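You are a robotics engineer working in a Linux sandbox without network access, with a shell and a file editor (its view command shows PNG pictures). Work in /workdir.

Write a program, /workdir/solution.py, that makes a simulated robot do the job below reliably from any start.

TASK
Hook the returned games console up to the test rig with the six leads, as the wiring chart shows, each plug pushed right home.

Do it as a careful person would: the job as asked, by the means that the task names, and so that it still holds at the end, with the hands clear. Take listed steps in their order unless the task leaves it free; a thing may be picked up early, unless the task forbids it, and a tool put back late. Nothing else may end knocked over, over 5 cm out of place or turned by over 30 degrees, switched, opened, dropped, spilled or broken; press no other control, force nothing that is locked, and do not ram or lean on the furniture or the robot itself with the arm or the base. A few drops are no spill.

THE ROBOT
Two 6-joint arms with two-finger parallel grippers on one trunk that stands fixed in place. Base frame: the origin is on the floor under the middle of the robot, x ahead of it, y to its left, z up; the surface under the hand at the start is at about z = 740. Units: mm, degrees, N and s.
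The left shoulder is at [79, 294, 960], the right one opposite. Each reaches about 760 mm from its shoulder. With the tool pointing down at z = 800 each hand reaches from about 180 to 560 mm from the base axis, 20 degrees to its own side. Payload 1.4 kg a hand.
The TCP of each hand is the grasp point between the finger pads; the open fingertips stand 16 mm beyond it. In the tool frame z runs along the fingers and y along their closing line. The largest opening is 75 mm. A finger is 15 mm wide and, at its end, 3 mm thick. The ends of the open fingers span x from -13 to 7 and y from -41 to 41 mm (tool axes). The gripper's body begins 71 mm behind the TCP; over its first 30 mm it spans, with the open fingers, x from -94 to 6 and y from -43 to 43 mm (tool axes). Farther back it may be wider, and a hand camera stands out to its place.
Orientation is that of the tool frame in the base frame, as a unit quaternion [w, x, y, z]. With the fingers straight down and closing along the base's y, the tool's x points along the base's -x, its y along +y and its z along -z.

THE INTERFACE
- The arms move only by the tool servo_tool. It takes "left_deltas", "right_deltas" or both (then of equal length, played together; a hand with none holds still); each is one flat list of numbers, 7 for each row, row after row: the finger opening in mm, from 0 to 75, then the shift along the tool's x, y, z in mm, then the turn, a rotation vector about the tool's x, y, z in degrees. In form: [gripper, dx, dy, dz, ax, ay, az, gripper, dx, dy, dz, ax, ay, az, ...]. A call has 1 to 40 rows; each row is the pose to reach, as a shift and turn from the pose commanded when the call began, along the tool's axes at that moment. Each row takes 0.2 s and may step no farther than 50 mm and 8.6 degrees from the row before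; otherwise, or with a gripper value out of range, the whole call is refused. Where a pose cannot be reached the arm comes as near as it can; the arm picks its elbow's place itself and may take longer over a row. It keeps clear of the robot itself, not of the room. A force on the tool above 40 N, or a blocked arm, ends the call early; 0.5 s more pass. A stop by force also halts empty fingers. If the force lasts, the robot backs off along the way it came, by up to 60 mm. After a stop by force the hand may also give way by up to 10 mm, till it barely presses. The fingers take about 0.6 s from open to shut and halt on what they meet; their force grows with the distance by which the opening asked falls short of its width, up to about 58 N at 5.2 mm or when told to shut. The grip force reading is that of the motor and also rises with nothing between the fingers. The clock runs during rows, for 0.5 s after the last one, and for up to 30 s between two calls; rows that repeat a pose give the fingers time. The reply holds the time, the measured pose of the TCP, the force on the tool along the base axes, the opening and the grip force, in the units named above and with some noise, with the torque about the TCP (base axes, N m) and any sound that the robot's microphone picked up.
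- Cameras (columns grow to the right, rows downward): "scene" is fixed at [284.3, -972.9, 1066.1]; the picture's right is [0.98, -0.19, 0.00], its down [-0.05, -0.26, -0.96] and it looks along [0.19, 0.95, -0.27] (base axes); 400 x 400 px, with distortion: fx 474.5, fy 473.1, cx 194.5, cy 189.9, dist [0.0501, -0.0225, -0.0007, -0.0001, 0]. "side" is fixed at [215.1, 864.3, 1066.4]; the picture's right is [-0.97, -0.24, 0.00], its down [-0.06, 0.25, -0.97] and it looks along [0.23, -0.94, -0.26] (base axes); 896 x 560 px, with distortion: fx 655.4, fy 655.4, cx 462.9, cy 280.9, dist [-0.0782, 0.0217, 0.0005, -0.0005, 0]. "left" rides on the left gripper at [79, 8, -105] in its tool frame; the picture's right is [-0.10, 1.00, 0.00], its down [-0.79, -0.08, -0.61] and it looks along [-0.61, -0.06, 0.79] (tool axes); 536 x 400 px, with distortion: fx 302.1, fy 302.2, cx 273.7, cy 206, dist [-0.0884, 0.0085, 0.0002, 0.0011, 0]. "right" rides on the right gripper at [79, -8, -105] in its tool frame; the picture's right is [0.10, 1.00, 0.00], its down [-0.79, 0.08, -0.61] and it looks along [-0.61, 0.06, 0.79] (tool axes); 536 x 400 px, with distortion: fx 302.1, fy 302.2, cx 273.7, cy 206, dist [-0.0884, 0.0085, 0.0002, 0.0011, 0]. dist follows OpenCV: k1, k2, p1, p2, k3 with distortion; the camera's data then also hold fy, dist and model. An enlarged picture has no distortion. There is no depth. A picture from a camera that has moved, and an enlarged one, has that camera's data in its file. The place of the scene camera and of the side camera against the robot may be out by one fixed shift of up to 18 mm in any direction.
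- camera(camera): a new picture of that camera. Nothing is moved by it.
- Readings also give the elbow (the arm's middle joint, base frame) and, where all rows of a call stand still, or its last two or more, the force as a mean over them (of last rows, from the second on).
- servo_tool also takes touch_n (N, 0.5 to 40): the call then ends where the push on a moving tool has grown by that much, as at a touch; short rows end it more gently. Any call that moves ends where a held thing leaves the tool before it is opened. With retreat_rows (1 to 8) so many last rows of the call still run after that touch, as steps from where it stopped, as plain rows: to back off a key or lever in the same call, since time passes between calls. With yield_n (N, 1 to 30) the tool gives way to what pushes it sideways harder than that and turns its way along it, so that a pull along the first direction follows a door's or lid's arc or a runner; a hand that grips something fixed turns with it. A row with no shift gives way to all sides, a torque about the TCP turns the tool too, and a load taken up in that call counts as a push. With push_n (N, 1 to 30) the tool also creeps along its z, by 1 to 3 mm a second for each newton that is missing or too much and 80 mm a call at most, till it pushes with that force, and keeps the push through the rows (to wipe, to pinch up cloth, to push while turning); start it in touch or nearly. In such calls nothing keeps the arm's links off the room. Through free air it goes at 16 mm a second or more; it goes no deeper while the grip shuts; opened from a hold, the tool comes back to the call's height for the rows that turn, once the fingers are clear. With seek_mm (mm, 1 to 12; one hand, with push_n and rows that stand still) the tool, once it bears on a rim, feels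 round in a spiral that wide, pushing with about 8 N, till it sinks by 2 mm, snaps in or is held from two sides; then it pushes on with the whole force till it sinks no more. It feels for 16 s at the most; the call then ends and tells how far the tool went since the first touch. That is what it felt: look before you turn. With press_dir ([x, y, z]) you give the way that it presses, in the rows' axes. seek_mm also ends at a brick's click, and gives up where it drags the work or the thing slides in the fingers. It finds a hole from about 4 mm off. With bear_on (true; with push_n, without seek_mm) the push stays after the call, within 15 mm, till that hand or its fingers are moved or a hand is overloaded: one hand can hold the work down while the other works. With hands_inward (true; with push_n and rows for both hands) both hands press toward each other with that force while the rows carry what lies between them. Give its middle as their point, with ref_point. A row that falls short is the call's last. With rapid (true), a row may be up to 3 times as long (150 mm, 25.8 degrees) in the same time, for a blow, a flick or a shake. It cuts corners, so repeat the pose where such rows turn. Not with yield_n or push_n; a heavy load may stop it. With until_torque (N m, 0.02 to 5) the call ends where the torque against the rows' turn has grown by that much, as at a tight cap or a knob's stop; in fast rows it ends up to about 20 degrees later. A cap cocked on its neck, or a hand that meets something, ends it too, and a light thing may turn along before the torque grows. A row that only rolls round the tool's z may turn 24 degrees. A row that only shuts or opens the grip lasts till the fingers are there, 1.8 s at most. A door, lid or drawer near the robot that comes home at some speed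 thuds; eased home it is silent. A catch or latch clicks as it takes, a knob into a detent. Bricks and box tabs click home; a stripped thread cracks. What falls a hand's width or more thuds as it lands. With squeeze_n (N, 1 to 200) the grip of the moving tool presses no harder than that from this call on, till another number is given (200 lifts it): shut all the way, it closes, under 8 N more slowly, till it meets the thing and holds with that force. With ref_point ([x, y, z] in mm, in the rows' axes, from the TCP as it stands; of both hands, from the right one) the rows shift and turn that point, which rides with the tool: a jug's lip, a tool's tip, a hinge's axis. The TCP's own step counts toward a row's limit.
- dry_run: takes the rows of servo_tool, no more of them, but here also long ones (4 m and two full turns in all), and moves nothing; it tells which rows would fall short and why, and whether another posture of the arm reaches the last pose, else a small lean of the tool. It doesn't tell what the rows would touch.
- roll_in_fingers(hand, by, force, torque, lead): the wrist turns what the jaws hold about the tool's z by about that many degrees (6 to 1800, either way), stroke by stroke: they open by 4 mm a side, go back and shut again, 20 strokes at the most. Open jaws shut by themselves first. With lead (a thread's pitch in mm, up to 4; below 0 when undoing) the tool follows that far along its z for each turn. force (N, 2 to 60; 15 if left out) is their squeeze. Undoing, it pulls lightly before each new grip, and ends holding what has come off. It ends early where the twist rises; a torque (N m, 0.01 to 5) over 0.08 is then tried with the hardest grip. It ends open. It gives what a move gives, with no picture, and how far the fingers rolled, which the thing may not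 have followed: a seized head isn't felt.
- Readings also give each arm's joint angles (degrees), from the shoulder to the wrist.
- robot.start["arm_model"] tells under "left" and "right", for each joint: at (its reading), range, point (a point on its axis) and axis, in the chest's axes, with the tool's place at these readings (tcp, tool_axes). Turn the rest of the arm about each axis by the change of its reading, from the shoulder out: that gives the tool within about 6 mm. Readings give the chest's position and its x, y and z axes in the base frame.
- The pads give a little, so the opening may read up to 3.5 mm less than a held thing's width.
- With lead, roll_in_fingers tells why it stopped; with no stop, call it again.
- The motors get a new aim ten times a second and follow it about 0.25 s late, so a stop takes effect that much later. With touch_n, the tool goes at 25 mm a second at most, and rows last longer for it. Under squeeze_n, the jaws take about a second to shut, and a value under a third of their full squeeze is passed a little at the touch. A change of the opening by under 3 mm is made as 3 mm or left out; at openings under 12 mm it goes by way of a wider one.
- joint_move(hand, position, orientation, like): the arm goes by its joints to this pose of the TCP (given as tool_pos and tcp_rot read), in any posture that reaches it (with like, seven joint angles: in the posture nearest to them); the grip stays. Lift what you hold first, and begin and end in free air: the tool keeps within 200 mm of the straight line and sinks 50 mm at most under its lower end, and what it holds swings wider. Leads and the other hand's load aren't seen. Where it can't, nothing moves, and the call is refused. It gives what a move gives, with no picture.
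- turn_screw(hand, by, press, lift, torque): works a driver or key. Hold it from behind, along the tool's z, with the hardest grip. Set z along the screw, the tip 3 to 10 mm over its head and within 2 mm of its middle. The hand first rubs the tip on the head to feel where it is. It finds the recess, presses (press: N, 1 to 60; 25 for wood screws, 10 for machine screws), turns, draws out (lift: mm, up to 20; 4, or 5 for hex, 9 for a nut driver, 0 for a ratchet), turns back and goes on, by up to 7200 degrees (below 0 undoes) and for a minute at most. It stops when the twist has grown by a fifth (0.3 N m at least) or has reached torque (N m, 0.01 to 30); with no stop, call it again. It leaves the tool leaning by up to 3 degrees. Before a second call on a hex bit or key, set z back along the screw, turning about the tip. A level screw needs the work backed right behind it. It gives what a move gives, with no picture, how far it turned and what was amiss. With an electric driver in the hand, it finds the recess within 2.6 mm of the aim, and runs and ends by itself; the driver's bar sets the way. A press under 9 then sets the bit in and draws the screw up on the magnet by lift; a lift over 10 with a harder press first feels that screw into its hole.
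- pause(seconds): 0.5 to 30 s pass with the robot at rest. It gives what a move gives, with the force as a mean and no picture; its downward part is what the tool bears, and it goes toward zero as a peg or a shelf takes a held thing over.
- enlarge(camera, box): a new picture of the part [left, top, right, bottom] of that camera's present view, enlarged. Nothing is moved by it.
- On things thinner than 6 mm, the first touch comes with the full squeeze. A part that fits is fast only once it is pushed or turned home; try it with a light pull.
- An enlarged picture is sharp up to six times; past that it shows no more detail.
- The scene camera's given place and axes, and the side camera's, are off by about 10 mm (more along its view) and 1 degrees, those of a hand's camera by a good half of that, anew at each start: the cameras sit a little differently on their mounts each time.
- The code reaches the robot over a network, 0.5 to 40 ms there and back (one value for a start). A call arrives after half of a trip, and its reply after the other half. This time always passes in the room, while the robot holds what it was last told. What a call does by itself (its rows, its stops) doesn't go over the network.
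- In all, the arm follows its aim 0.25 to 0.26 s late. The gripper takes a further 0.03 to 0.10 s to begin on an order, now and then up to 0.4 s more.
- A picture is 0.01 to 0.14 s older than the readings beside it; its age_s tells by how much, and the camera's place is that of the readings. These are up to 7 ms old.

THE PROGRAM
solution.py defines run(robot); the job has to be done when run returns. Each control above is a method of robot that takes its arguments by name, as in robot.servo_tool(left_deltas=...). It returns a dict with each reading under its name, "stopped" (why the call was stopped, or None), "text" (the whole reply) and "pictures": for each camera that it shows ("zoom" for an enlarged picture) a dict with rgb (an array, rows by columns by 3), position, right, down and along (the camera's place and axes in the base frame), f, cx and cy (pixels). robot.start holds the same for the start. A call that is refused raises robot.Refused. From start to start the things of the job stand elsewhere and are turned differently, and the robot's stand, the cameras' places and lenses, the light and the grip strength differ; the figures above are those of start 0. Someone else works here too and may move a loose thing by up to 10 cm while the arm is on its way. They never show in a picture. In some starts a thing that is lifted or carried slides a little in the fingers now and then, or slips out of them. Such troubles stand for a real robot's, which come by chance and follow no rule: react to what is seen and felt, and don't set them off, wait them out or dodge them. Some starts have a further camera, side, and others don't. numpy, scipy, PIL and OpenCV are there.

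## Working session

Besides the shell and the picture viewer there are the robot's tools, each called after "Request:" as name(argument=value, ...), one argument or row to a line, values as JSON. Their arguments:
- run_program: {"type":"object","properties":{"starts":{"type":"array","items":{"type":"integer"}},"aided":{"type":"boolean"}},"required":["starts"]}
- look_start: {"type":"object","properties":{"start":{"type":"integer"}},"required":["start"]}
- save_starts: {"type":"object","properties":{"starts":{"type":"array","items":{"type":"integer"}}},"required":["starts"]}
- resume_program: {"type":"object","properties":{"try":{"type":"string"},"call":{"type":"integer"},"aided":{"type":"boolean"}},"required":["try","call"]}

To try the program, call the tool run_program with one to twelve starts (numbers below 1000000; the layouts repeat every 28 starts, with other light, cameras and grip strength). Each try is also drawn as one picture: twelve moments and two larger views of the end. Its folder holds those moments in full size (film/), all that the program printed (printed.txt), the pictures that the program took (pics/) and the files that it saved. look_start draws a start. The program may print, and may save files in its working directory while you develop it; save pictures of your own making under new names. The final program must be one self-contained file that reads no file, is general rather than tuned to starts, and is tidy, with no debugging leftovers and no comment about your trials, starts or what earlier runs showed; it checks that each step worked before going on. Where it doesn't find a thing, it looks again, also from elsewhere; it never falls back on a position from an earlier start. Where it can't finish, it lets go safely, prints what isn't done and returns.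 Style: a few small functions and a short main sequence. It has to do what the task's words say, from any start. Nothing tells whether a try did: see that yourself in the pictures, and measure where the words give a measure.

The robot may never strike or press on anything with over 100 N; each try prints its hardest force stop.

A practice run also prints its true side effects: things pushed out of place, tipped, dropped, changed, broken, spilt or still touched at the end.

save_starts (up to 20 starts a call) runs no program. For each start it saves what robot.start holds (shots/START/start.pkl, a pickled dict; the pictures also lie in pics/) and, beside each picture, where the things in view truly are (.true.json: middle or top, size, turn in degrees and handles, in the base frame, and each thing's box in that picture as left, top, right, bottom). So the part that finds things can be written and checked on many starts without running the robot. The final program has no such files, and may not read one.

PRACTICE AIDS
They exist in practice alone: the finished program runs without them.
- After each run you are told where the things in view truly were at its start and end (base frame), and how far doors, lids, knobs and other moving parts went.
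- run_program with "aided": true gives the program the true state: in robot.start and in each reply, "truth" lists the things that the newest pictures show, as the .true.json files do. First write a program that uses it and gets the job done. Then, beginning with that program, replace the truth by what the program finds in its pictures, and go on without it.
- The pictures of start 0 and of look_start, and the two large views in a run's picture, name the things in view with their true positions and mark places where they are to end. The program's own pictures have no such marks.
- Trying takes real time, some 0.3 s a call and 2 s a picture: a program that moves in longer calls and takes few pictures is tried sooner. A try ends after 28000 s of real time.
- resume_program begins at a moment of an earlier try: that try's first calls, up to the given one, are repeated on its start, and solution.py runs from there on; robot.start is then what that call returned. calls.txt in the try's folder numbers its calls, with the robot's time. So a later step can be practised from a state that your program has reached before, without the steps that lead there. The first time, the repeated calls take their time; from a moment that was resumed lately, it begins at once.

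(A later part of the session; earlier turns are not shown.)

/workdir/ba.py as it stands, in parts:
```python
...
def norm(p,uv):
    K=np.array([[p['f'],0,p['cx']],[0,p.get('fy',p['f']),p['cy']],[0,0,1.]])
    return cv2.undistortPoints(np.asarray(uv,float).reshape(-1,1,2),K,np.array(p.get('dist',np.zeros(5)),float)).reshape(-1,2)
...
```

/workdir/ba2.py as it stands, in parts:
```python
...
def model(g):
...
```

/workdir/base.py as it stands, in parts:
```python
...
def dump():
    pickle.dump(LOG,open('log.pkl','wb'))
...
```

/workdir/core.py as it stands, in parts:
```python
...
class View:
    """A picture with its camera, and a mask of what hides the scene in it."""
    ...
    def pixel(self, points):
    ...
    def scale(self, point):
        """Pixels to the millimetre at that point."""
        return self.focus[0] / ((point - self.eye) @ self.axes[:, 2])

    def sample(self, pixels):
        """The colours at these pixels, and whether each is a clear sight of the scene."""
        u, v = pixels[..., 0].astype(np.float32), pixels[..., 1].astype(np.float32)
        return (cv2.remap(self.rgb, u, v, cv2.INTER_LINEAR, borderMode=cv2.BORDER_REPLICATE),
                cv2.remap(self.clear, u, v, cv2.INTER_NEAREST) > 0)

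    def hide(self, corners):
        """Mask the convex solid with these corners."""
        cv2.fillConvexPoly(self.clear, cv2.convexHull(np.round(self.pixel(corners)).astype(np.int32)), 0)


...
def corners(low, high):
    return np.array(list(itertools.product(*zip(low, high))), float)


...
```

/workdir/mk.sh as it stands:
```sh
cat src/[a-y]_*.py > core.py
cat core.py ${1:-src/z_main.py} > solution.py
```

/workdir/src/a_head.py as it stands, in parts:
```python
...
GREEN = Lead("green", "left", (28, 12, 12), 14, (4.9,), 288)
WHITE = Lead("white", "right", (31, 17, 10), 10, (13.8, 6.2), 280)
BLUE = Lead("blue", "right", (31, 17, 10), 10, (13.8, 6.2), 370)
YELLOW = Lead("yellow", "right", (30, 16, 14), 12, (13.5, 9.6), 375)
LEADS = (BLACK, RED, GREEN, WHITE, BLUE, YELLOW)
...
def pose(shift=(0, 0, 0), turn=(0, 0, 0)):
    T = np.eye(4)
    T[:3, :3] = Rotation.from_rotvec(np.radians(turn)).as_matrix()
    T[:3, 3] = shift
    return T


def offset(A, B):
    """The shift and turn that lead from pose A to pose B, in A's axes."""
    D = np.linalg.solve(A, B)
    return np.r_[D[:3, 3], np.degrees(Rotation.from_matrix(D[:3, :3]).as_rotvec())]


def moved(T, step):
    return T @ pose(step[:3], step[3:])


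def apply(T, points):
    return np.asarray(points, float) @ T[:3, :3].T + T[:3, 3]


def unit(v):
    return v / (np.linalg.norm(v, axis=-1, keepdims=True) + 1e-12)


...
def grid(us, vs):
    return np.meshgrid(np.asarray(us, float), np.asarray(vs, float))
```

```bash
cd /workdir; sed -i 's/(31, 17, 10), 10/(32, 17, 10), 9/; s/(30, 16, 14), 12/(30, 16, 14), 14/' src/a_head.py; cat > src/e_hand.py <<'EOF'

# ---------------------------------------------------------------- arms

JOINTS = [0, 1, 3, 4, 5, 6]
FRICTION = np.array([0.25, 0.75, 0.35, 0.33, 0.33, 0.3])  # how far each joint trails its aim
FINGER = ((16, -7, 2.6), (0, -17, 5.2), (-16, -29, 9.2), (-52, -57, 23), (-71, -94, 25))  # z, front x, thickness
FINGER_BACK = 6.5
TILT = 25  # the fingers' forward lean on a plug, which keeps them off the boxes


def tool_at(point, yaw=0.0, tilt=0.0):
    return pose(point, (0, 0, yaw)) @ pose(turn=(0, 180 - tilt, 0))


def finger_pieces(opening, margin):
    """The corners of convex pieces that make up the fingers, in the tool's frame."""
    for side, ends in itertools.product((-1, 1), zip(FINGER, FINGER[1:])):
        yield np.array([(x, side * (opening / 2 + y), z + margin) for z, front, thick in ends
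                        for x in (front - margin, FINGER_BACK + margin) for y in (-margin, thick + margin)])


class Hand:
    """One arm with its gripper and camera.  Its poses are those that the motors read."""

    def __init__(self, robot, side):
        self.robot, self.side, self.sign = robot, side, 1 if side == "left" else -1
        self.model = {key: np.array(value, float) for key, value in robot.start["arm_model"][side].items()}
        self.chest = np.round(robot.start["chest position"])
        self.read(robot.start)
        self.aim, self.grip = self.tool, 75
        self.mount, self.eye_shift, self.lens = None, np.zeros(3), View(robot.start["pictures"][side])

    def read(self, reply):
        w, x, y, z = reply[self.side + "_tcp_rot"]
        self.tool = pose(reply[self.side + "_tool_pos"], np.degrees(Rotation.from_quat([x, y, z, w]).as_rotvec()))
        self.force = np.array(reply[self.side + "_wrist_force"])
        self.opening = reply[self.side + "_width"]
        self.joints = np.array(reply[self.side + "_joint angles"])[JOINTS]
        self.reply = reply

    def forward(self, joints):
        """The tool's pose at these joint angles, and how it shifts and turns for a degree of each."""
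        T, axes, pivots = pose(self.chest), [], []
        for k, angle in zip(JOINTS, joints):
            axis, pivot = unit(self.model["axis"][k]), self.model["point"][k]
            axes.append(T[:3, :3] @ axis)
            pivots.append(apply(T, pivot))
            T = T @ pose(pivot, axis * (angle - self.model["at"][k])) @ pose(-pivot)
        T = T @ pose(self.model["tcp"], np.degrees(Rotation.from_matrix(self.model["tool_axes"].T).as_rotvec()))
        return T, np.c_[np.radians(np.cross(axes, T[:3, 3] - pivots)), axes].T

    def inverse(self, tool):
        joints = self.joints.copy()
        for _ in range(30):
            T, J = self.forward(joints)
            step = np.linalg.lstsq(J, (offset(T, tool).reshape(2, 3) @ T[:3, :3].T).ravel(), rcond=None)[0]
            joints += step * min(1, 20 / (abs(step).max() + 1e-9))
            if abs(step).max() < 1e-3:
                break
        return joints

    def jump(self, tool):
        """Go by the joints, in free air."""
        x, y, z, w = Rotation.from_matrix(tool[:3, :3]).as_quat().tolist()
        self.read(self.robot.joint_move(hand=self.side, position=tool[:3, 3].tolist(), orientation=[w, x, y, z]))
        self.aim = tool

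    def send(self, *aims, speed=150, grip=None, wait=0, **options):
        """Lead the arm's aim through these poses.  Tells whether it got there without being stopped."""
        self.grip = self.grip if grip is None else grip
        path = [self.aim]
        for aim in aims:
            start, step = path[-1], offset(path[-1], aim)
            rows = int(max(np.linalg.norm(step[:3]) / (0.2 * speed), np.linalg.norm(step[3:]) / 8)) + 1
            path += [moved(start, step * (k + 1) / rows) for k in range(rows)]
        path = path[1:] + path[-1:] * wait
        for first in range(0, len(path), 40):
            part = path[first:first + 40]
            rows = [float(value) for aim in part for value in (self.grip, *offset(self.aim, aim))]
            self.read(self.robot.servo_tool(**{self.side + "_deltas": rows}, **options))
            self.aim = self.tool if self.reply["stopped"] else part[-1]
            if self.reply["stopped"]:
                return False
        return True

    def move(self, tool, speed=150, grip=None):
        """Move the tool straight to a pose, aiming past it by as much as the joints will trail."""
        goal, now = self.inverse(tool), self.inverse(self.tool)
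        need, lag = goal - now, self.inverse(self.aim) - now
        way = offset(tool, self.tool)
        last = np.sign(goal - self.inverse(moved(tool, way * min(1, 10 / (abs(way).max() + 1e-9)))))
        driven = (lag * last > 0.5 * FRICTION) & (abs(need) < 2)
        lag = np.where(driven, np.clip(lag, -2.5 * FRICTION, 2.5 * FRICTION), last * FRICTION * 0.7)
        aim = np.where(abs(need) < 0.04, self.inverse(self.aim), goal + lag)
        return self.send(self.forward(aim)[0], speed=speed, grip=grip)

    def settle(self, tool, within, tries=5):
        for _ in range(tries):
            if np.linalg.norm(self.tool[:3, 3] - tool[:3, 3]) < within or not self.move(tool, speed=50):
                break

    def view(self, picture):
        """A picture of this hand's camera, with the fingers masked."""
        view = View(picture)
        camera = pose(view.eye)
        camera[:3, :3] = view.axes
        if self.mount is None:
            self.mount = np.linalg.solve(self.tool, camera)
        view.tool = camera @ np.linalg.inv(self.mount)
        view.eye = view.eye + view.tool[:3, :3] @ self.eye_shift
        for piece in (*finger_pieces(self.opening, 0.6), corners((-94, -62, -85), (9, 62, -58))):
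            view.hide(apply(view.tool, piece))
        return view

    def look(self, at=None, span=0):
        """The camera's whole view, or an enlarged one that reaches span mm to each side of a point."""
        if at is None:
            return self.view(self.robot.camera(camera=self.side)["pictures"][self.side])
        camera = self.tool @ self.mount
        self.lens.eye, self.lens.axes = camera[:3, 3] + self.tool[:3, :3] @ self.eye_shift, camera[:3, :3]
        size = np.array(self.lens.rgb.shape[1::-1])
        half = size / 2 * np.clip(2 * span * self.lens.scale(at) / size[0], 1 / 6, 0.98)
        middle = np.clip(self.lens.pixel(at), half, size - half)
        box = np.round(np.r_[middle - half, middle + half]).astype(int).tolist()
        return self.view(self.robot.enlarge(camera=self.side, box=box)["pictures"]["zoom"])

    def find_fingertips(self, views):
        """Learn where the camera sits against the open fingers, from views in which only they stay the same."""
        slopes, angles = grid(np.arange(-0.42, 0.42, 0.001), np.radians(np.arange(24, 40, 0.05)))
        rays = np.stack([-np.sin(angles), slopes, np.cos(angles)], -1)
        image = np.max([v.sample(v.pixel(v.eye + 99 * rays @ v.tool[:3, :3].T))[0].mean(2) for v in views], 0)
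        dark = image < (np.median(image) + np.percentile(image, 2)) / 2
        tips = []
        for columns in (slopes[0] < 0, slopes[0] >= 0):
            _, parts = cv2.connectedComponents(np.uint8(dark & columns))
            finger = parts == np.bincount(parts[-1][parts[-1] > 0]).argmax()
            row = np.argmax(finger.sum(1) > 6) + 20
            tips.append((angles[row, 0], slopes[row][finger[row]].mean()))
        angle, slope = np.mean(tips, 0)
        distance = (self.opening + 2.9) / (tips[1][1] - tips[0][1])
        eye = (FINGER_BACK, 0, 11.3) - distance * np.array([-np.sin(angle), slope, np.cos(angle)])
        self.eye_shift = eye - self.mount[:3, 3]

EOF
cat > e7.py <<'EOF'
import pickle
np.set_printoptions(precision=1, suppress=True, linewidth=160)
def run(robot):
    rng=np.random.default_rng(0); P=[]
    for side in ('left','right'):
        h=Hand(robot,side); s=h.sign; V=[]
        for k,y in enumerate((350,200,50)):
            T=tool_at([380,s*y,880],0,-5)
            h.jump(T) if k==0 else h.send(T)
            pic=robot.camera(camera=side)['pictures'][side]; P.append((side,pic,h.reply)); V.append(h.view(pic))
        h.find_fingertips(V); print(side,'eye',h.eye_shift,h.mount[:3,3])
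        for y in (50,200,350):
            h.send(tool_at([420,s*y,830],0,20))
            pic=robot.camera(camera=side)['pictures'][side]; P.append((side,pic,h.reply))
        o=[]
        for i in range(4):
            h.read(robot.pause(seconds=0.5)); o.append(np.r_[h.tool[:3,3],h.look().tool[:3,3]-h.tool[:3,3]])
        print(np.array(o))
        for y in (350,50):
            T0=tool_at([460,s*y,800],0,25); h.move(T0)
            for i in range(4):
                T=pose(rng.uniform(-4,4,3))@T0; e=[]
                for k in range(4):
                    h.move(T,speed=50); e.append(h.tool[:3,3]-T[:3,3])
                print(*e,offset(T,h.tool)[3:])
        h.send(tool_at([350,s*350,900]))
    pickle.dump(P,open('P.pkl','wb'))
EOF
sh mk.sh e7.py
```

```text
(no output)
```

Request:
run_program(
  starts=[3,4],
)

```text
start 3: the program ran to its end; ended at 90 s after 110 calls; force stops 0; side effects: none; picture: runs/010_start3/film.png
truly, at the start (base frame, mm): black lead middle [360.0, 193.0, 742.0]; black plug middle [358.0, 402.0, 746.0], turned 1.0 degrees; black plug middle [362.0, -16.0, 746.0], turned -179.0 degrees; red lead middle [469.0, 283.0, 742.0]; red plug middle [460.0, 490.0, 746.0], turned 2.0 degrees; red plug middle [478.0, 76.0, 746.0], turned -178.0 degrees; green lead middle [441.0, 241.0, 743.0]; green plug middle [454.0, 409.0, 746.0], turned -4.0 degrees; green plug middle [427.0, 74.0, 746.0], turned 176.0 degrees; white lead middle [445.0, -238.0, 742.0]; white plug middle [445.0, -74.0, 745.0], turned 0.0 degrees; white plug middle [445.0, -401.0, 745.0], turned -180.0 degrees; blue lead middle [485.0, -212.0, 742.0]; blue plug middle [479.0, -3.0, 745.0], turned 2.0 degrees; blue plug middle [492.0, -420.0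, 745.0], turned -178.0 degrees; yellow lead middle [322.0, -178.0, 742.0]
truly, at the end (base frame, mm): black lead middle [360.0, 193.0, 742.0]; black plug middle [358.0, 402.0, 746.0], turned 1.0 degrees; black plug middle [362.0, -16.0, 746.0], turned -179.0 degrees; red lead middle [469.0, 283.0, 742.0]; red plug middle [460.0, 490.0, 746.0], turned 2.0 degrees; red plug middle [478.0, 76.0, 746.0], turned -178.0 degrees; green lead middle [441.0, 241.0, 743.0]; green plug middle [454.0, 409.0, 746.0], turned -4.0 degrees; green plug middle [427.0, 74.0, 746.0], turned 176.0 degrees; white lead middle [445.0, -238.0, 742.0]; white plug middle [445.0, -74.0, 745.0], turned 0.0 degrees; white plug middle [445.0, -401.0, 745.0], turned -180.0 degrees; blue lead middle [485.0, -212.0, 742.0]; blue plug middle [479.0, -3.0, 745.0], turned 2.0 degrees; blue plug middle [492.0, -420.0, 745.0], turned -178.0 degrees; yellow lead middle [322.0, -178.0, 742.0]
left eye [-2.6  5.   6. ] [  79.4    7.9 -104.6]
[[417.3 348.8 827.8   0.1  -0.2   0.1]
 [417.4 348.8 827.7   0.   -0.1   0.2]
 [417.5 348.8 827.8  -0.1  -0.1   0.2]
 [417.5 348.8 827.8   0.   -0.1   0.2]]
[ 0.5  0.  -0.8] [ 0.3 -0.2 -0.3] [ 0.1  0.4 -0.2] [ 0.2  0.2 -0.2] [-0.  0.  0.]
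[ 0.4 -1.2 -0.1] [-1.1  1.1 -1. ] [-1.4 -0.3 -0.1] [0.4 0.1 0.7] [0.  0.  0.1]
[-0.9  0.4  0.3] [ 0.7  0.8 -0.7] [ 1.2 -0.4  0.1] [-0.1 -0.1 -0.5] [ 0.  -0.1  0.1]
[-2.9  0.2 -0.8] [ 0.  -0.9 -1.1] [2.1 1.2 1. ] [1.5 0.5 0.4] [-0.1 -0.2  0.1]
[-2.7  1.6 -2.8] [ 0.3  0.4 -0. ] [ 0.3 -1.2  0.1] [-0.5  0.6 -0.6] [-0.   0.2 -0.1]
[-0.3 -0.5 -1.6] [-0.2 -0.3  0.2] [-0.3  0.1  0.2] [-1.   0.6 -1.1] [-0.1  0.   0.1]
[-0.8  0.3  0.5] [ 0.3 -0.7  0.3] [1.2 0.3 0.9] [-0.3 -0.5 -0.4] [ 0.1 -0.1 -0.1]
[ 0.3  0.7 -2.9] [-2.4  1.5 -2.5] [0.  1.  0.2] [ 0.3 -1.9  0.4] [ 0.2 -0.1  0.2]
right eye [4.2 4.  0. ] [  78.2   -6.3 -104.7]
[[ 417.2 -349.1  827.3   -0.4   -0.    -0.3]
 [ 417.2 -349.1  827.3   -0.3   -0.1   -0.3]
 [ 417.3 -349.1  827.4   -0.4   -0.1   -0.4]
 [ 417.3 -349.2  827.4   -0.3   -0.    -0.4]]
[ 0.9 -1.3 -0.8] [ 0.1  0.  -1. ] [-0.2 -1.4 -0.9] [-0.5  0.   0.6] [-0.2 -0.2 -0.2]
[-1.5 -0.2 -1. ] [0.7 0.4 0.1] [-0.4 -1.4 -0.3] [-0.9  0.  -0.5] [-0.1  0.2  0. ]
[ 1.2 -0.   1. ] [-0.8 -0.1 -0.8] [-1.2 -0.  -0.8] [-0.2  0.9 -0.3] [ 0.2  0.  -0.2]
[-0.1 -1.2 -1. ] [ 0.6 -0.3  0.3] [0.1 1.1 0.3] [ 0.  -1.   0.4] [-0.  -0.1  0. ]
[ 0.7 -0.1 -0.5] [-1.  -1.3 -0.4] [-0.7 -0.1 -0.5] [-0.5  1.2 -1.3] [-0.4 -0.2 -0.1]
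[0.5 0.4 0.6] [0.5 0.3 0.5] [0.4 0.2 0.4] [ 0.5 -0.1  0.3] [-0.  -0.1 -0.1]
[-1.4  0.3 -0.7] [-0.3 -0.2  0.1] [0.5 2.2 0.4] [-0.4  0.1 -0.4] [-0.2 -0.1  0. ]
[-0.6  0.1  0.8] [1.1 0.1 1.1] [0.6 0.2 0.6] [-0.5 -0.6 -0.8] [0.  0.  0.2]

start 4: the program ran to its end; ended at 89 s after 110 calls; force stops 0; side effects: none; picture: runs/010_start4/film.png
truly, at the start (base frame, mm): black lead middle [349.0, 18.0, 742.0]; black plug middle [385.0, 223.0, 746.0], turned -10.0 degrees; black plug middle [312.0, -188.0, 746.0], turned 170.0 degrees; red lead middle [485.0, 141.0, 742.0]; red plug middle [491.0, 348.0, 746.0], turned -2.0 degrees; red plug middle [478.0, -67.0, 746.0], turned 178.0 degrees; green lead middle [406.0, 120.0, 743.0]; green plug middle [425.0, 287.0, 746.0], turned -7.0 degrees; green plug middle [386.0, -47.0, 746.0], turned 173.0 degrees; white lead middle [378.0, -389.0, 742.0]; white plug middle [378.0, -225.0, 745.0], turned 0.0 degrees; white plug middle [379.0, -552.0, 745.0], turned -180.0 degrees; blue lead middle [483.0, -430.0, 742.0]; blue plug middle [473.0, -221.0, 745.0], turned 3.0 degrees; blue plug middle [494.0, -638.0, 745.0], turned -177.0 degrees; yellow lead middle [323.0, -297.0, 744.0]
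truly, at the end (base frame, mm): black lead middle [349.0, 18.0, 742.0]; black plug middle [385.0, 223.0, 746.0], turned -10.0 degrees; black plug middle [312.0, -188.0, 746.0], turned 170.0 degrees; red lead middle [485.0, 141.0, 742.0]; red plug middle [491.0, 348.0, 746.0], turned -2.0 degrees; red plug middle [478.0, -67.0, 746.0], turned 178.0 degrees; green lead middle [406.0, 120.0, 743.0]; green plug middle [425.0, 287.0, 746.0], turned -7.0 degrees; green plug middle [386.0, -47.0, 746.0], turned 173.0 degrees; white lead middle [378.0, -389.0, 742.0]; white plug middle [378.0, -225.0, 745.0], turned 0.0 degrees; white plug middle [379.0, -552.0, 745.0], turned -180.0 degrees; blue lead middle [483.0, -430.0, 742.0]; blue plug middle [473.0, -221.0, 745.0], turned 3.0 degrees; blue plug middle [494.0, -638.0, 745.0], turned -177.0 degrees; yellow lead middle [323.0, -297.0, 744.0]
left eye [2.9 3.8 0.3] [  79.4    7.9 -104.8]
[[417.7 348.7 827.3   0.5   0.1   0.1]
 [417.7 348.7 827.3   0.5   0.1   0.1]
 [417.7 348.7 827.4   0.5   0.1   0.1]
 [417.8 348.8 827.4   0.4   0.1   0.1]]
[0.8 0.1 0.8] [2.2 0.4 1.2] [0.2 0.9 0.1] [-1.7 -0.5 -0.4] [-0.1  0.4  0. ]
[-0.3 -2.1 -2.2] [-1.6  1.3 -0.3] [-0.4 -1.3 -0.1] [-0.1  0.4 -0.3] [-0.   0.  -0.2]
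[-1.   0.5 -0.4] [-0.9  0.4 -0.4] [-0.2 -0.3 -0.4] [-0.1 -0.   0.1] [0.  0.3 0.2]
[-1.   1.9  1.1] [-1.1  0.1 -0.7] [ 0.4  0.2 -0.6] [ 0.3  0.9 -0. ] [0.3 0.  0.2]
[-2.8  1.7 -5.2] [-0.5 -0.4  0.9] [2.1 0.3 0.5] [-0.7 -0.6 -0.6] [-0.1  0.   0.1]
[-0.1 -1.4 -0.7] [-0.   0.2  0.7] [-0.5  1.  -2.5] [-1.2  0.5 -1.9] [-0.1  0.   0. ]
[0.7 0.  1.9] [ 1.8 -1.5  1.8] [-0.4  0.3 -1.2] [-1.4  0.6 -2.8] [-0.1  0.1  0. ]
[ 1.  -0.6 -0.8] [-0.1  0.5  0.3] [0.1 0.5 0.4] [ 0.1 -1.5  0.4] [ 0.2 -0.1  0.2]
right eye [-0.6  2.1 -0.3] [  79.4   -6.2 -104.5]
[[ 417.2 -348.7  827.7   -0.4    0.1    0.2]
 [ 417.3 -348.7  827.7   -0.5    0.1    0.3]
 [ 417.3 -348.7  827.8   -0.4   -0.     0.2]
 [ 417.4 -348.8  827.8   -0.4    0.1    0.2]]
[-2.8  0.2 -3.9] [-0.1  0.6  0.2] [ 0.9 -0.9  2. ] [ 0.7 -0.2  0.8] [ 0.2 -0.1 -0.2]
[-0.8 -0.9 -0.7] [ 1.8 -0.2  0.3] [-0.9  1.4 -1.5] [-1.5 -0.4 -0.8] [-0.1  0.4  0.1]
[1.1 1.  0.6] [-1.3 -0.4 -0.5] [-0.3  1.  -0.1] [-0.4 -0.  -0.5] [-0.  0.  0.]
[-0.2 -0.  -0.5] [ 0.4 -0.9 -0.4] [-1.   0.2 -0.8] [-0.7  0.1 -0.5] [-0.1  0.2  0.1]
[ 0.5 -0.1 -0.7] [0.5 0.1 2. ] [ 2.3 -0.5  1.5] [ 0.2 -0.3  0.5] [ 0.  -0.1  0.1]
[-0.5 -0.1 -0.1] [-0.1 -0.5 -0.8] [-2.1  0.  -0.8] [ 0.  -1.2 -0.5] [0.1 0.2 0.1]
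[-1.   1.2 -0.6] [ 0.8 -0.6  0.3] [ 0.1  0.1 -0.1] [-0.3  1.3  0.1] [-0.1 -0.1  0.1]
[-1.8  0.1 -2.2] [0.9 0.1 0.4] [0.5 1.6 1.2] [1.3 0.1 0. ] [-0.1 -0.1  0. ]
```

```bash
cd /workdir && ls -la . src runs tmp | head -120 && cat mk.sh && cat src/a_head.py src/b_view.py
```

```text
.:
total 184
drwxr-xr-x  8 agent agent  4096 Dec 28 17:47 .
drwxr-xr-x 22 root  root   4096 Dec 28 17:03 ..
-rw-r--r--  1 agent agent  1032 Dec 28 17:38 a5.py
-rw-r--r--  1 agent agent  3743 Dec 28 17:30 ba.py
-rw-r--r--  1 agent agent  3591 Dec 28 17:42 ba2.py
-rw-r--r--  1 agent agent  4585 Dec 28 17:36 base.py
-rw-r--r--  1 agent agent 23517 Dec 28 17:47 core.py
-rw-r--r--  1 agent agent   577 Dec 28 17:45 dbg.py
-rw-r--r--  1 agent agent  1479 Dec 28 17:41 dv.py
-rw-r--r--  1 agent agent   920 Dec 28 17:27 e1.py
-rw-r--r--  1 agent agent  1468 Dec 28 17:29 e2.py
-rw-r--r--  1 agent agent   566 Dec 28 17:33 e3.py
-rw-r--r--  1 agent agent   935 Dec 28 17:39 e4.py
-rw-r--r--  1 agent agent   677 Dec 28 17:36 e5.py
-rw-r--r--  1 agent agent   578 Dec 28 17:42 e6.py
-rw-r--r--  1 agent agent  1270 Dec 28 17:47 e7.py
-rw-r--r--  1 agent agent   214 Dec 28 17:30 lg.py
-rw-r--r--  1 agent agent    75 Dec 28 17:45 mk.sh
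-rw-r--r--  1 agent agent   835 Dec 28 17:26 mont.py
-rw-r--r--  1 agent agent   927 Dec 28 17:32 o1.py
-rw-r--r--  1 agent agent   888 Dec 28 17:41 o2.py
-rw-r--r--  1 agent agent  1471 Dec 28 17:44 o3.py
drwxr-xr-x  2 agent agent  4096 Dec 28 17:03 pics
drwxr-xr-x 12 agent agent  4096 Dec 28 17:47 runs
-rw-r--r--  1 agent agent   605 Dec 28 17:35 sh.py
drwxr-xr-x 30 agent agent  4096 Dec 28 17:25 shots
-rw-r--r--  1 agent agent 24787 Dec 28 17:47 solution.py
drwxr-xr-x  2 agent agent  4096 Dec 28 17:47 src
drwxr-xr-x  3 agent agent  4096 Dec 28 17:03 start0
-rw-r--r--  1 agent agent   763 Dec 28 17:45 t1.py
-rw-r--r--  1 agent agent   706 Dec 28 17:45 t2.py
-rw-r--r--  1 agent agent  1041 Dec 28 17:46 t3.py
-rw-r--r--  1 agent agent   719 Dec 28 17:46 t3a.py
drwxr-xr-x  2 agent agent  4096 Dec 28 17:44 tmp

runs:
total 48
drwxr-xr-x 12 agent agent 4096 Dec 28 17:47 .
drwxr-xr-x  8 agent agent 4096 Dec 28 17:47 ..
drwxr-xr-x  4 agent agent 4096 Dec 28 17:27 003_start0
drwxr-xr-x  4 agent agent 4096 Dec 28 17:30 004_start0
drwxr-xr-x  4 agent agent 4096 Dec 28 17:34 005_start0
drwxr-xr-x  4 agent agent 4096 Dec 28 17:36 006_start0
drwxr-xr-x  4 agent agent 4096 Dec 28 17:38 007_start1
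drwxr-xr-x  4 agent agent 4096 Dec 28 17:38 007_start2
drwxr-xr-x  4 agent agent 4096 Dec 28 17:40 008_start0
drwxr-xr-x  4 agent agent 4096 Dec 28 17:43 009_start0
drwxr-xr-x  4 agent agent 4096 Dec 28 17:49 010_start3
drwxr-xr-x  4 agent agent 4096 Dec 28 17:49 010_start4

src:
total 40
drwxr-xr-x 2 agent agent 4096 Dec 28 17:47 .
drwxr-xr-x 8 agent agent 4096 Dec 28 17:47 ..
-rw-r--r-- 1 agent agent 2804 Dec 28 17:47 a_head.py
-rw-r--r-- 1 agent agent 2607 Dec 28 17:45 b_view.py
-rw-r--r-- 1 agent agent 5637 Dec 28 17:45 c_face.py
-rw-r--r-- 1 agent agent 4819 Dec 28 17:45 d_plug.py
-rw-r--r-- 1 agent agent 7650 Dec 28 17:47 e_hand.py

tmp:
total 211204
drwxr-xr-x 2 agent agent      4096 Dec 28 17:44 .
drwxr-xr-x 8 agent agent      4096 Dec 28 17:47 ..
-rw-r--r-- 1 agent agent    613412 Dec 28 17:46 a.png
-rw-r--r-- 1 agent agent   2274194 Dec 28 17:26 b.png
-rw-r--r-- 1 agent agent  33439258 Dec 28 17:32 ba.pkl
-rw-r--r-- 1 agent agent 166854850 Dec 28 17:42 ba2.pkl
-rw-r--r-- 1 agent agent  13071624 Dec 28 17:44 mos.pkl
cat src/[a-y]_*.py > core.py
cat core.py ${1:-src/z_main.py} > solution.py
"""Wire the games console to the test rig with the six leads.

Lengths are in mm, angles in degrees, poses are 4 x 4 matrices.  A plug's frame has its origin in the middle of the
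body's front, x toward the tip and z up.  A socket's frame has its origin on the box's face, x into the box, z up.
"""
import itertools
from collections import namedtuple

import cv2
import numpy as np
from PIL import Image, ImageDraw, ImageFont
from scipy.spatial.transform import Rotation

Lead = namedtuple("Lead", "name hand body tip hole cable")
Socket = namedtuple("Socket", "face y lead label light_label")

# body: length, width, height; tip: its length; hole: width and height, or a diameter; cable: its length
BLACK = Lead("black", "left", (32, 13, 13), 10, (7.0,), 370)
RED = Lead("red", "left", (34, 21, 12), 9, (15.6, 6.1), 366)
GREEN = Lead("green", "left", (28, 12, 12), 14, (4.9,), 288)
WHITE = Lead("white", "right", (32, 17, 10), 9, (13.8, 6.2), 280)
BLUE = Lead("blue", "right", (32, 17, 10), 9, (13.8, 6.2), 370)
YELLOW = Lead("yellow", "right", (30, 16, 14), 14, (13.5, 9.6), 375)
LEADS = (BLACK, RED, GREEN, WHITE, BLUE, YELLOW)

# The wiring chart, with each socket's place along the console's face or along the row of the rig's boxes.
SOCKETS = (
    Socket("console", 115, BLACK, "DC IN", False), Socket("rig", 412, BLACK, "DC OUT", True),
    Socket("console", 69, RED, "VIDEO", False), Socket("rig", 307.2, RED, "VIDEO IN", True),
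    Socket("console", 23, GREEN, "AUDIO", False), Socket("rig", 232, GREEN, "AUDIO IN", True),
    Socket("console", -23, WHITE, "USB 1", False), Socket("rig", -210.2, WHITE, "DRIVE", False),
    Socket("console", -69, BLUE, "USB 2", False), Socket("rig", -310, BLUE, "STICK", True),
    Socket("console", -115, YELLOW, "NET", False), Socket("rig", -412, YELLOW, "NET IN", True),
)
LETTER_WIDTH = {" ": 3.26, "I": 3.26, "1": 6.55, "2": 6.55, "T": 7.2, "E": 7.85, "S": 7.85, "V": 7.85, "O": 9.15}
BENCH = 740
SOCKET_HEIGHT = 32


# ---------------------------------------------------------------- geometry

def pose(shift=(0, 0, 0), turn=(0, 0, 0)):
    T = np.eye(4)
    T[:3, :3] = Rotation.from_rotvec(np.radians(turn)).as_matrix()
    T[:3, 3] = shift
    return T


def offset(A, B):
    """The shift and turn that lead from pose A to pose B, in A's axes."""
    D = np.linalg.solve(A, B)
    return np.r_[D[:3, 3], np.degrees(Rotation.from_matrix(D[:3, :3]).as_rotvec())]


def moved(T, step):
    return T @ pose(step[:3], step[3:])


def apply(T, points):
    return np.asarray(points, float) @ T[:3, :3].T + T[:3, 3]


def unit(v):
    return v / (np.linalg.norm(v, axis=-1, keepdims=True) + 1e-12)


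def heading(T):
    return np.degrees(np.arctan2(T[1, 0], T[0, 0]))


def grid(us, vs):
    return np.meshgrid(np.asarray(us, float), np.asarray(vs, float))


# ---------------------------------------------------------------- pictures

class View:
    """A picture with its camera, and a mask of what hides the scene in it."""

    def __init__(self, picture, eye_shift=(0, 0, 0)):
        self.rgb = cv2.GaussianBlur(picture["rgb"].astype(np.float32), (0, 0), 0.6)
        self.eye = np.asarray(picture["position"], float) + eye_shift
        self.axes = Rotation.from_matrix(np.array([picture[k] for k in ("right", "down", "along")]).T).as_matrix()
        self.focus = np.array([picture["f"], picture.get("fy", picture["f"])])
        self.centre = np.array([picture["cx"], picture["cy"]])
        self.dist = np.asarray(picture.get("dist", np.zeros(5)), float)
        self.clear = np.ones(self.rgb.shape[:2], np.uint8)

    def pixel(self, points):
        d = (points - self.eye) @ self.axes
        x, y = np.moveaxis(np.clip(d[..., :2] / np.maximum(d[..., 2:], 1), -1.8, 1.8), -1, 0)
        k1, k2, p1, p2, _ = self.dist
        r2 = x * x + y * y
        k = 1 + k1 * r2 + k2 * r2 * r2
        bent = [x * k + 2 * p1 * x * y + p2 * (r2 + 2 * x * x), y * k + 2 * p2 * x * y + p1 * (r2 + 2 * y * y)]
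        return np.stack(bent, -1) * self.focus + self.centre

    def scale(self, point):
        """Pixels to the millimetre at that point."""
        return self.focus[0] / ((point - self.eye) @ self.axes[:, 2])

    def sample(self, pixels):
        """The colours at these pixels, and whether each is a clear sight of the scene."""
        u, v = pixels[..., 0].astype(np.float32), pixels[..., 1].astype(np.float32)
        return (cv2.remap(self.rgb, u, v, cv2.INTER_LINEAR, borderMode=cv2.BORDER_REPLICATE),
                cv2.remap(self.clear, u, v, cv2.INTER_NEAREST) > 0)

    def hide(self, corners):
        """Mask the convex solid with these corners."""
        cv2.fillConvexPoly(self.clear, cv2.convexHull(np.round(self.pixel(corners)).astype(np.int32)), 0)


def solve_pose(view, start, prior, spread, points, pixels, normals, noise):
    """The pose near the prior at which each model point lies on its pixel, as measured along its normal."""
    def misses(x):
        return ((view.pixel(apply(moved(prior, x), points)) - pixels) * normals).sum(1) / noise

    x = offset(prior, start)
    for width in (30, 10, 5, 3, 2, 2):
        r = misses(x)
        J = np.array([misses(x + 0.01 * e) - r for e in np.eye(6)]).T / 0.01
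        weighted = J.T / (1 + (r / width) ** 2)
        x = x - np.linalg.solve(weighted @ J + np.diag(np.power(spread, -2.0)), weighted @ r + x / np.square(spread))
    return moved(prior, x), np.abs(misses(x))
```

```bash
cd /workdir && cat src/c_face.py src/d_plug.py
```

```text
# ---------------------------------------------------------------- the boxes' faces

def draw_socket(socket):
    """How a socket looks with its label and plate: 10 pixels to the mm, the hole at column 400 and row 300."""
    tile = np.full((700, 800), 190 if socket.face == "console" else 80 if socket.light_label else 150, np.uint8)
    if socket.face == "rig":
        tile[300 - 124:300 + 125, 400 - 191:400 + 192] = 200
    half = np.round(np.array(socket.lead.hole) * 5).astype(int)
    if len(half) == 1:
        cv2.circle(tile, (400, 300), int(half[0]), 60, -1)
    else:
        tile[300 - half[1]:301 + half[1], 400 - half[0]:401 + half[0]] = 60
    ink = Image.new("L", tile.shape[::-1])
    widths = [10 * LETTER_WIDTH.get(letter, 8.5) for letter in socket.label]
    for letter, left, width in zip(socket.label, 397 - sum(widths) / 2 + np.cumsum([0] + widths), widths):
        ImageDraw.Draw(ink).text((left + width / 2, 541), letter, 255, ImageFont.load_default(110), "ms", stroke_width=3)
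    return np.float32(tile + np.asarray(ink) / 255 * ((200.0 if socket.light_label else 50.0) - tile))


TILES = {socket: draw_socket(socket) for socket in SOCKETS}


def marks(socket, whole):
    """Patches by which a socket is known, as (y, z, half width, half height) from its hole."""
    half = sum(LETTER_WIDTH.get(letter, 8.5) for letter in socket.label) / 2
    if whole:
        return [(0, -6, 22, 20)]
    found = [(0, 0, socket.lead.hole[0] / 2 + 3, socket.lead.hole[-1] / 2 + 3)]
    found += [(y, -20, 9, 6) for y in np.linspace(7 - half, half - 7, int(half / 7) + 1)]
    if socket.face == "rig":
        found += [(17 * i, 10 * k, 6, 5) for i in (-1, 1) for k in (-1, 1)]
    return found


def masked_match(image, seen, patch):
    """The correlation of a patch with the seen part of an image at each shift."""
    def slide(a, b):
        return cv2.matchTemplate(a, b, cv2.TM_CCORR)

    m = seen.astype(np.float32)
    image, patch, ones = (image - image.mean()) * m, patch - patch.mean(), np.ones_like(patch)
    n = slide(m, ones) + 1e-3
    a, b = slide(image, ones), slide(m, patch)
    image_spread = np.maximum(slide(image * image, ones) - a * a / n, 0) + 2 * n
    patch_spread = np.maximum(slide(m, patch * patch) - b * b / n, 1e-3)
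    enough = (n > 0.55 * patch.size) & (patch_spread > 0.55 * (patch * patch).sum())
    return np.where(enough, (slide(image, patch) - a * b / n) / np.sqrt(image_spread * patch_spread), -1)


def match_mark(view, face, socket, mark, reach, step):
    """Where on the face's supposed plane a mark is seen: (its own y and z, the seen y and z, likeness), or None."""
    def ticks(middle, half):
        return middle - step * np.arange(-round(half / step), round(half / step) + 1)

    y, z, wide, high = mark
    ys, zs = grid(ticks(socket.y + y, wide + reach[0]), ticks(z, high + reach[1]))
    colours, seen = view.sample(view.pixel(apply(face, np.stack([0 * ys, ys, zs], -1))))
    if seen.sum() * step ** 2 < 2 * wide * high:
        return None
    us, vs = grid(400 - 10 * ticks(y, wide), 300 - 10 * ticks(z, high))
    blur = 10 * max(0.9 / view.scale(apply(face, [0, socket.y, 0])), 0.6 * step)
    patch = cv2.remap(cv2.GaussianBlur(TILES[socket], (0, 0), min(abs(blur), 15)), np.float32(us), np.float32(vs), 1)
    score = masked_match(cv2.GaussianBlur(colours[..., 1], (0, 0), 0.5), seen, patch)
    row, col = np.unravel_index(score.argmax(), score.shape)
    near = score[row - 1:row + 2, col - 1:col + 2]
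    if score[row, col] < 0.62 or near.shape != (3, 3) or near.min() < 0:
        return None
    peak = [0.5 * (a - c) / (a - 2 * b + c - 1e-9) for a, b, c in (near[1], near[:, 1])]
    shift = step * (np.array(score.shape[::-1]) // 2 - (col, row) - peak)
    return socket.y + y, z, socket.y + y + shift[0], z + shift[1], score[row, col]


def agreeing(matches, slack):
    """The best set of matches that one shift, with a slight turn and scale, explains."""
    own, seen = matches[:, 0] + 1j * matches[:, 1], matches[:, 2] + 1j * matches[:, 3]
    best = np.zeros(len(own), bool)
    for i, k in itertools.combinations_with_replacement(range(len(own)), 2):
        stretch = (seen[k] - seen[i]) / (own[k] - own[i]) if i != k else 1
        fits = abs(seen[i] + stretch * (own - own[i]) - seen) < slack + 0.025 * abs(own - own[i])
        if abs(stretch - 1) < 0.05 + 0.06 * slack and (matches[fits, 4] - 0.5).sum() > (matches[best, 4] - 0.5).sum():
            best = fits
    return matches[best]


def fit_face(view, name, prior, spread, searches):
    """The pose of the console's or the rig's face in a view, and the marks on which it rests."""
    face, used = prior, np.zeros((0, 5))
    for reach, step in searches:
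        whole = step > 0.6
        found = [match_mark(view, face, socket, mark, reach, step)
                 for socket in SOCKETS if socket.face == name for mark in marks(socket, whole)]
        found = np.array([match for match in found if match]).reshape(-1, 5)
        if len(found) == 0:
            return prior, found
        used = agreeing(found, 3 * step)
        own, seen = np.c_[-0.5 * (used[:, 1] == 0), used[:, :2]], np.c_[np.zeros(len(used)), used[:, 2:4]]
        pixels = view.pixel(apply(face, seen))
        noise = view.scale(apply(face, own.mean(0))) * (step if whole else np.where(used[:, 1] == -20, 0.25, 0.1))
        face, misses = solve_pose(view, face, prior, spread, own.repeat(2, 0), pixels.repeat(2, 0),
                                  np.tile(np.eye(2), (len(used), 1)), np.resize(noise, len(used)).repeat(2))
        used = used[misses.reshape(-1, 2).max(1) < 4]
    return face, used


# ---------------------------------------------------------------- plugs

ROUNDING = 1.5


def corners(low, high):
    return np.array(list(itertools.product(*zip(low, high))), float)


def body_corners(lead, margin=0.0, tip=0.0, boot=0.0):
    length, width, height = lead.body
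    high = np.array([tip, width / 2, height / 2]) + margin
    return corners(np.array([-length - boot, -width / 2, -height / 2]) - margin, high)


def outline(view, lead, plug):
    """Points on the body's outline as this view sees it, with their outward normals, in the plug's frame."""
    eye = apply(np.linalg.inv(plug), view.eye)
    middle, half = np.array([-lead.body[0] / 2, 0, 0]), np.array(lead.body) / 2 - ROUNDING
    points, normals = [], []
    for (along, a, b), i, k in itertools.product(((0, 1, 2), (1, 0, 2), (2, 0, 1)), (-1, 1), (-1, 1)):
        side = np.zeros(3)
        side[[a, b]] = i, k
        sight = eye - middle - side * half
        if sight[a] * i * sight[b] * k < 0:
            normal = unit(np.cross(np.eye(3)[along], sight))
            normal *= np.sign(normal @ side)
            for t in np.linspace(-half[along], half[along], int(2 * half[along]) + 1):
                points.append(middle + side * half + t * np.eye(3)[along] + ROUNDING * normal)
                normals.append(normal)
    points, normals = np.array(points), np.array(normals)
    boot = apply(plug, np.outer(np.arange(1, 16), [-1, 0, 0]) + [-lead.body[0], 0, 0])
    apart = np.linalg.norm(view.pixel(apply(plug, points))[:, None] - view.pixel(boot), axis=2).min(1)
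    free = apart > 4 * view.scale(boot[0])
    return points[free], normals[free]


def likeness(rgb, lead, bench):
    """From 0 to 1, how much these colours are like the lead's; bench is the colour of the lit bench."""
    r, g, b = np.moveaxis(np.log((rgb + 6) / (bench + 6)), -1, 0)
    tint = np.maximum(np.maximum(r, g), b) - np.minimum(np.minimum(r, g), b)
    grey = np.clip(2 - tint / 0.2, 0, 1)
    return np.clip({"red": (r - g - 0.5 * abs(g - b)) / 0.5, "green": (g - np.maximum(r, b)) / 0.25,
                    "blue": (np.minimum(b - r, 2 * (b - g))) / 0.5, "yellow": (np.minimum(r, g) - b - 0.1) / 0.6,
                    "black": grey * (-g - 0.45) / 0.45, "white": grey * (g - 0.03) / 0.25}[lead.name], 0, 1)


def edge_strengths(view, lead, bench, pixels, normals, steps):
    """How much like the plug's border the picture is at each of the steps along each normal."""
    spots = pixels[:, None] + steps[:, None] * normals[:, None]
    (inner, seen), (outer, seen_too) = (view.sample(spots + 1.2 * k * normals[:, None]) for k in (-1, 1))
    change = np.linalg.norm((inner - outer) / (inner + outer + 30), axis=-1)
    drop = likeness(inner, lead, bench) - likeness(outer, lead, bench)
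    return change, np.tanh(change / 0.08) * (0.6 + drop) * (seen & seen_too)


def fit_plug(view, lead, prior, spread, tries, bench):
    """The pose of a plug in a view and the share of its outline that is seen there.

    Of the tries, each a step from the prior, those whose outlines lie best on the picture's edges are refined.
    """
    def projected(plug):
        points, normals = outline(view, lead, plug)
        pixels = view.pixel(apply(plug, points))
        return points, pixels, unit(view.pixel(apply(plug, points + 0.1 * normals)) - pixels)

    def refined(plug):
        for reach in (1.6, 1.0, 0.6, 0.5):
            points, pixels, normals = projected(plug)
            steps = np.arange(-1, 1, 0.5 / max(reach * scale, 2.5)) * max(reach * scale, 2.5)
            change, strength = edge_strengths(view, lead, bench, pixels, normals, steps)
            best = (strength * np.sqrt(change) * (1 - 0.4 * (steps / steps[0]) ** 2)).argmax(1)
            at = np.arange(len(best)), best
            weight = np.maximum(change - 0.6 * change[at][:, None], 0) * (abs(steps - steps[best][:, None]) < 2)
            pixels = pixels + normals * (weight @ steps / (weight.sum(1) + 1e-9))[:, None]
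            good = strength[at] > 0.2
            plug, misses = solve_pose(view, plug, prior, spread, points[good], pixels[good], normals[good],
                                      max(0.15 * scale, 0.4))
        seen = max(view.sample(pixels[None])[1].sum(), 0.4 * len(pixels))
        return plug, np.minimum(strength[at][good] / 0.6, 1)[misses < 1.5].sum() / seen

    scale = view.scale(prior[:3, 3])
    points, _, normals = projected(prior)
    starts = np.array([moved(prior, step) for step in tries])
    pixels = view.pixel(points @ starts[:, :3, :3].transpose(0, 2, 1) + starts[:, None, :3, 3])
    scores = [edge_strengths(view, lead, bench, p, normals, np.linspace(-0.7, 0.7, 5) * scale)[1].max(1).mean()
              for p in pixels]
    return max((refined(starts[k]) for k in np.argsort(scores)[-4:]), key=lambda fit: fit[1])
```

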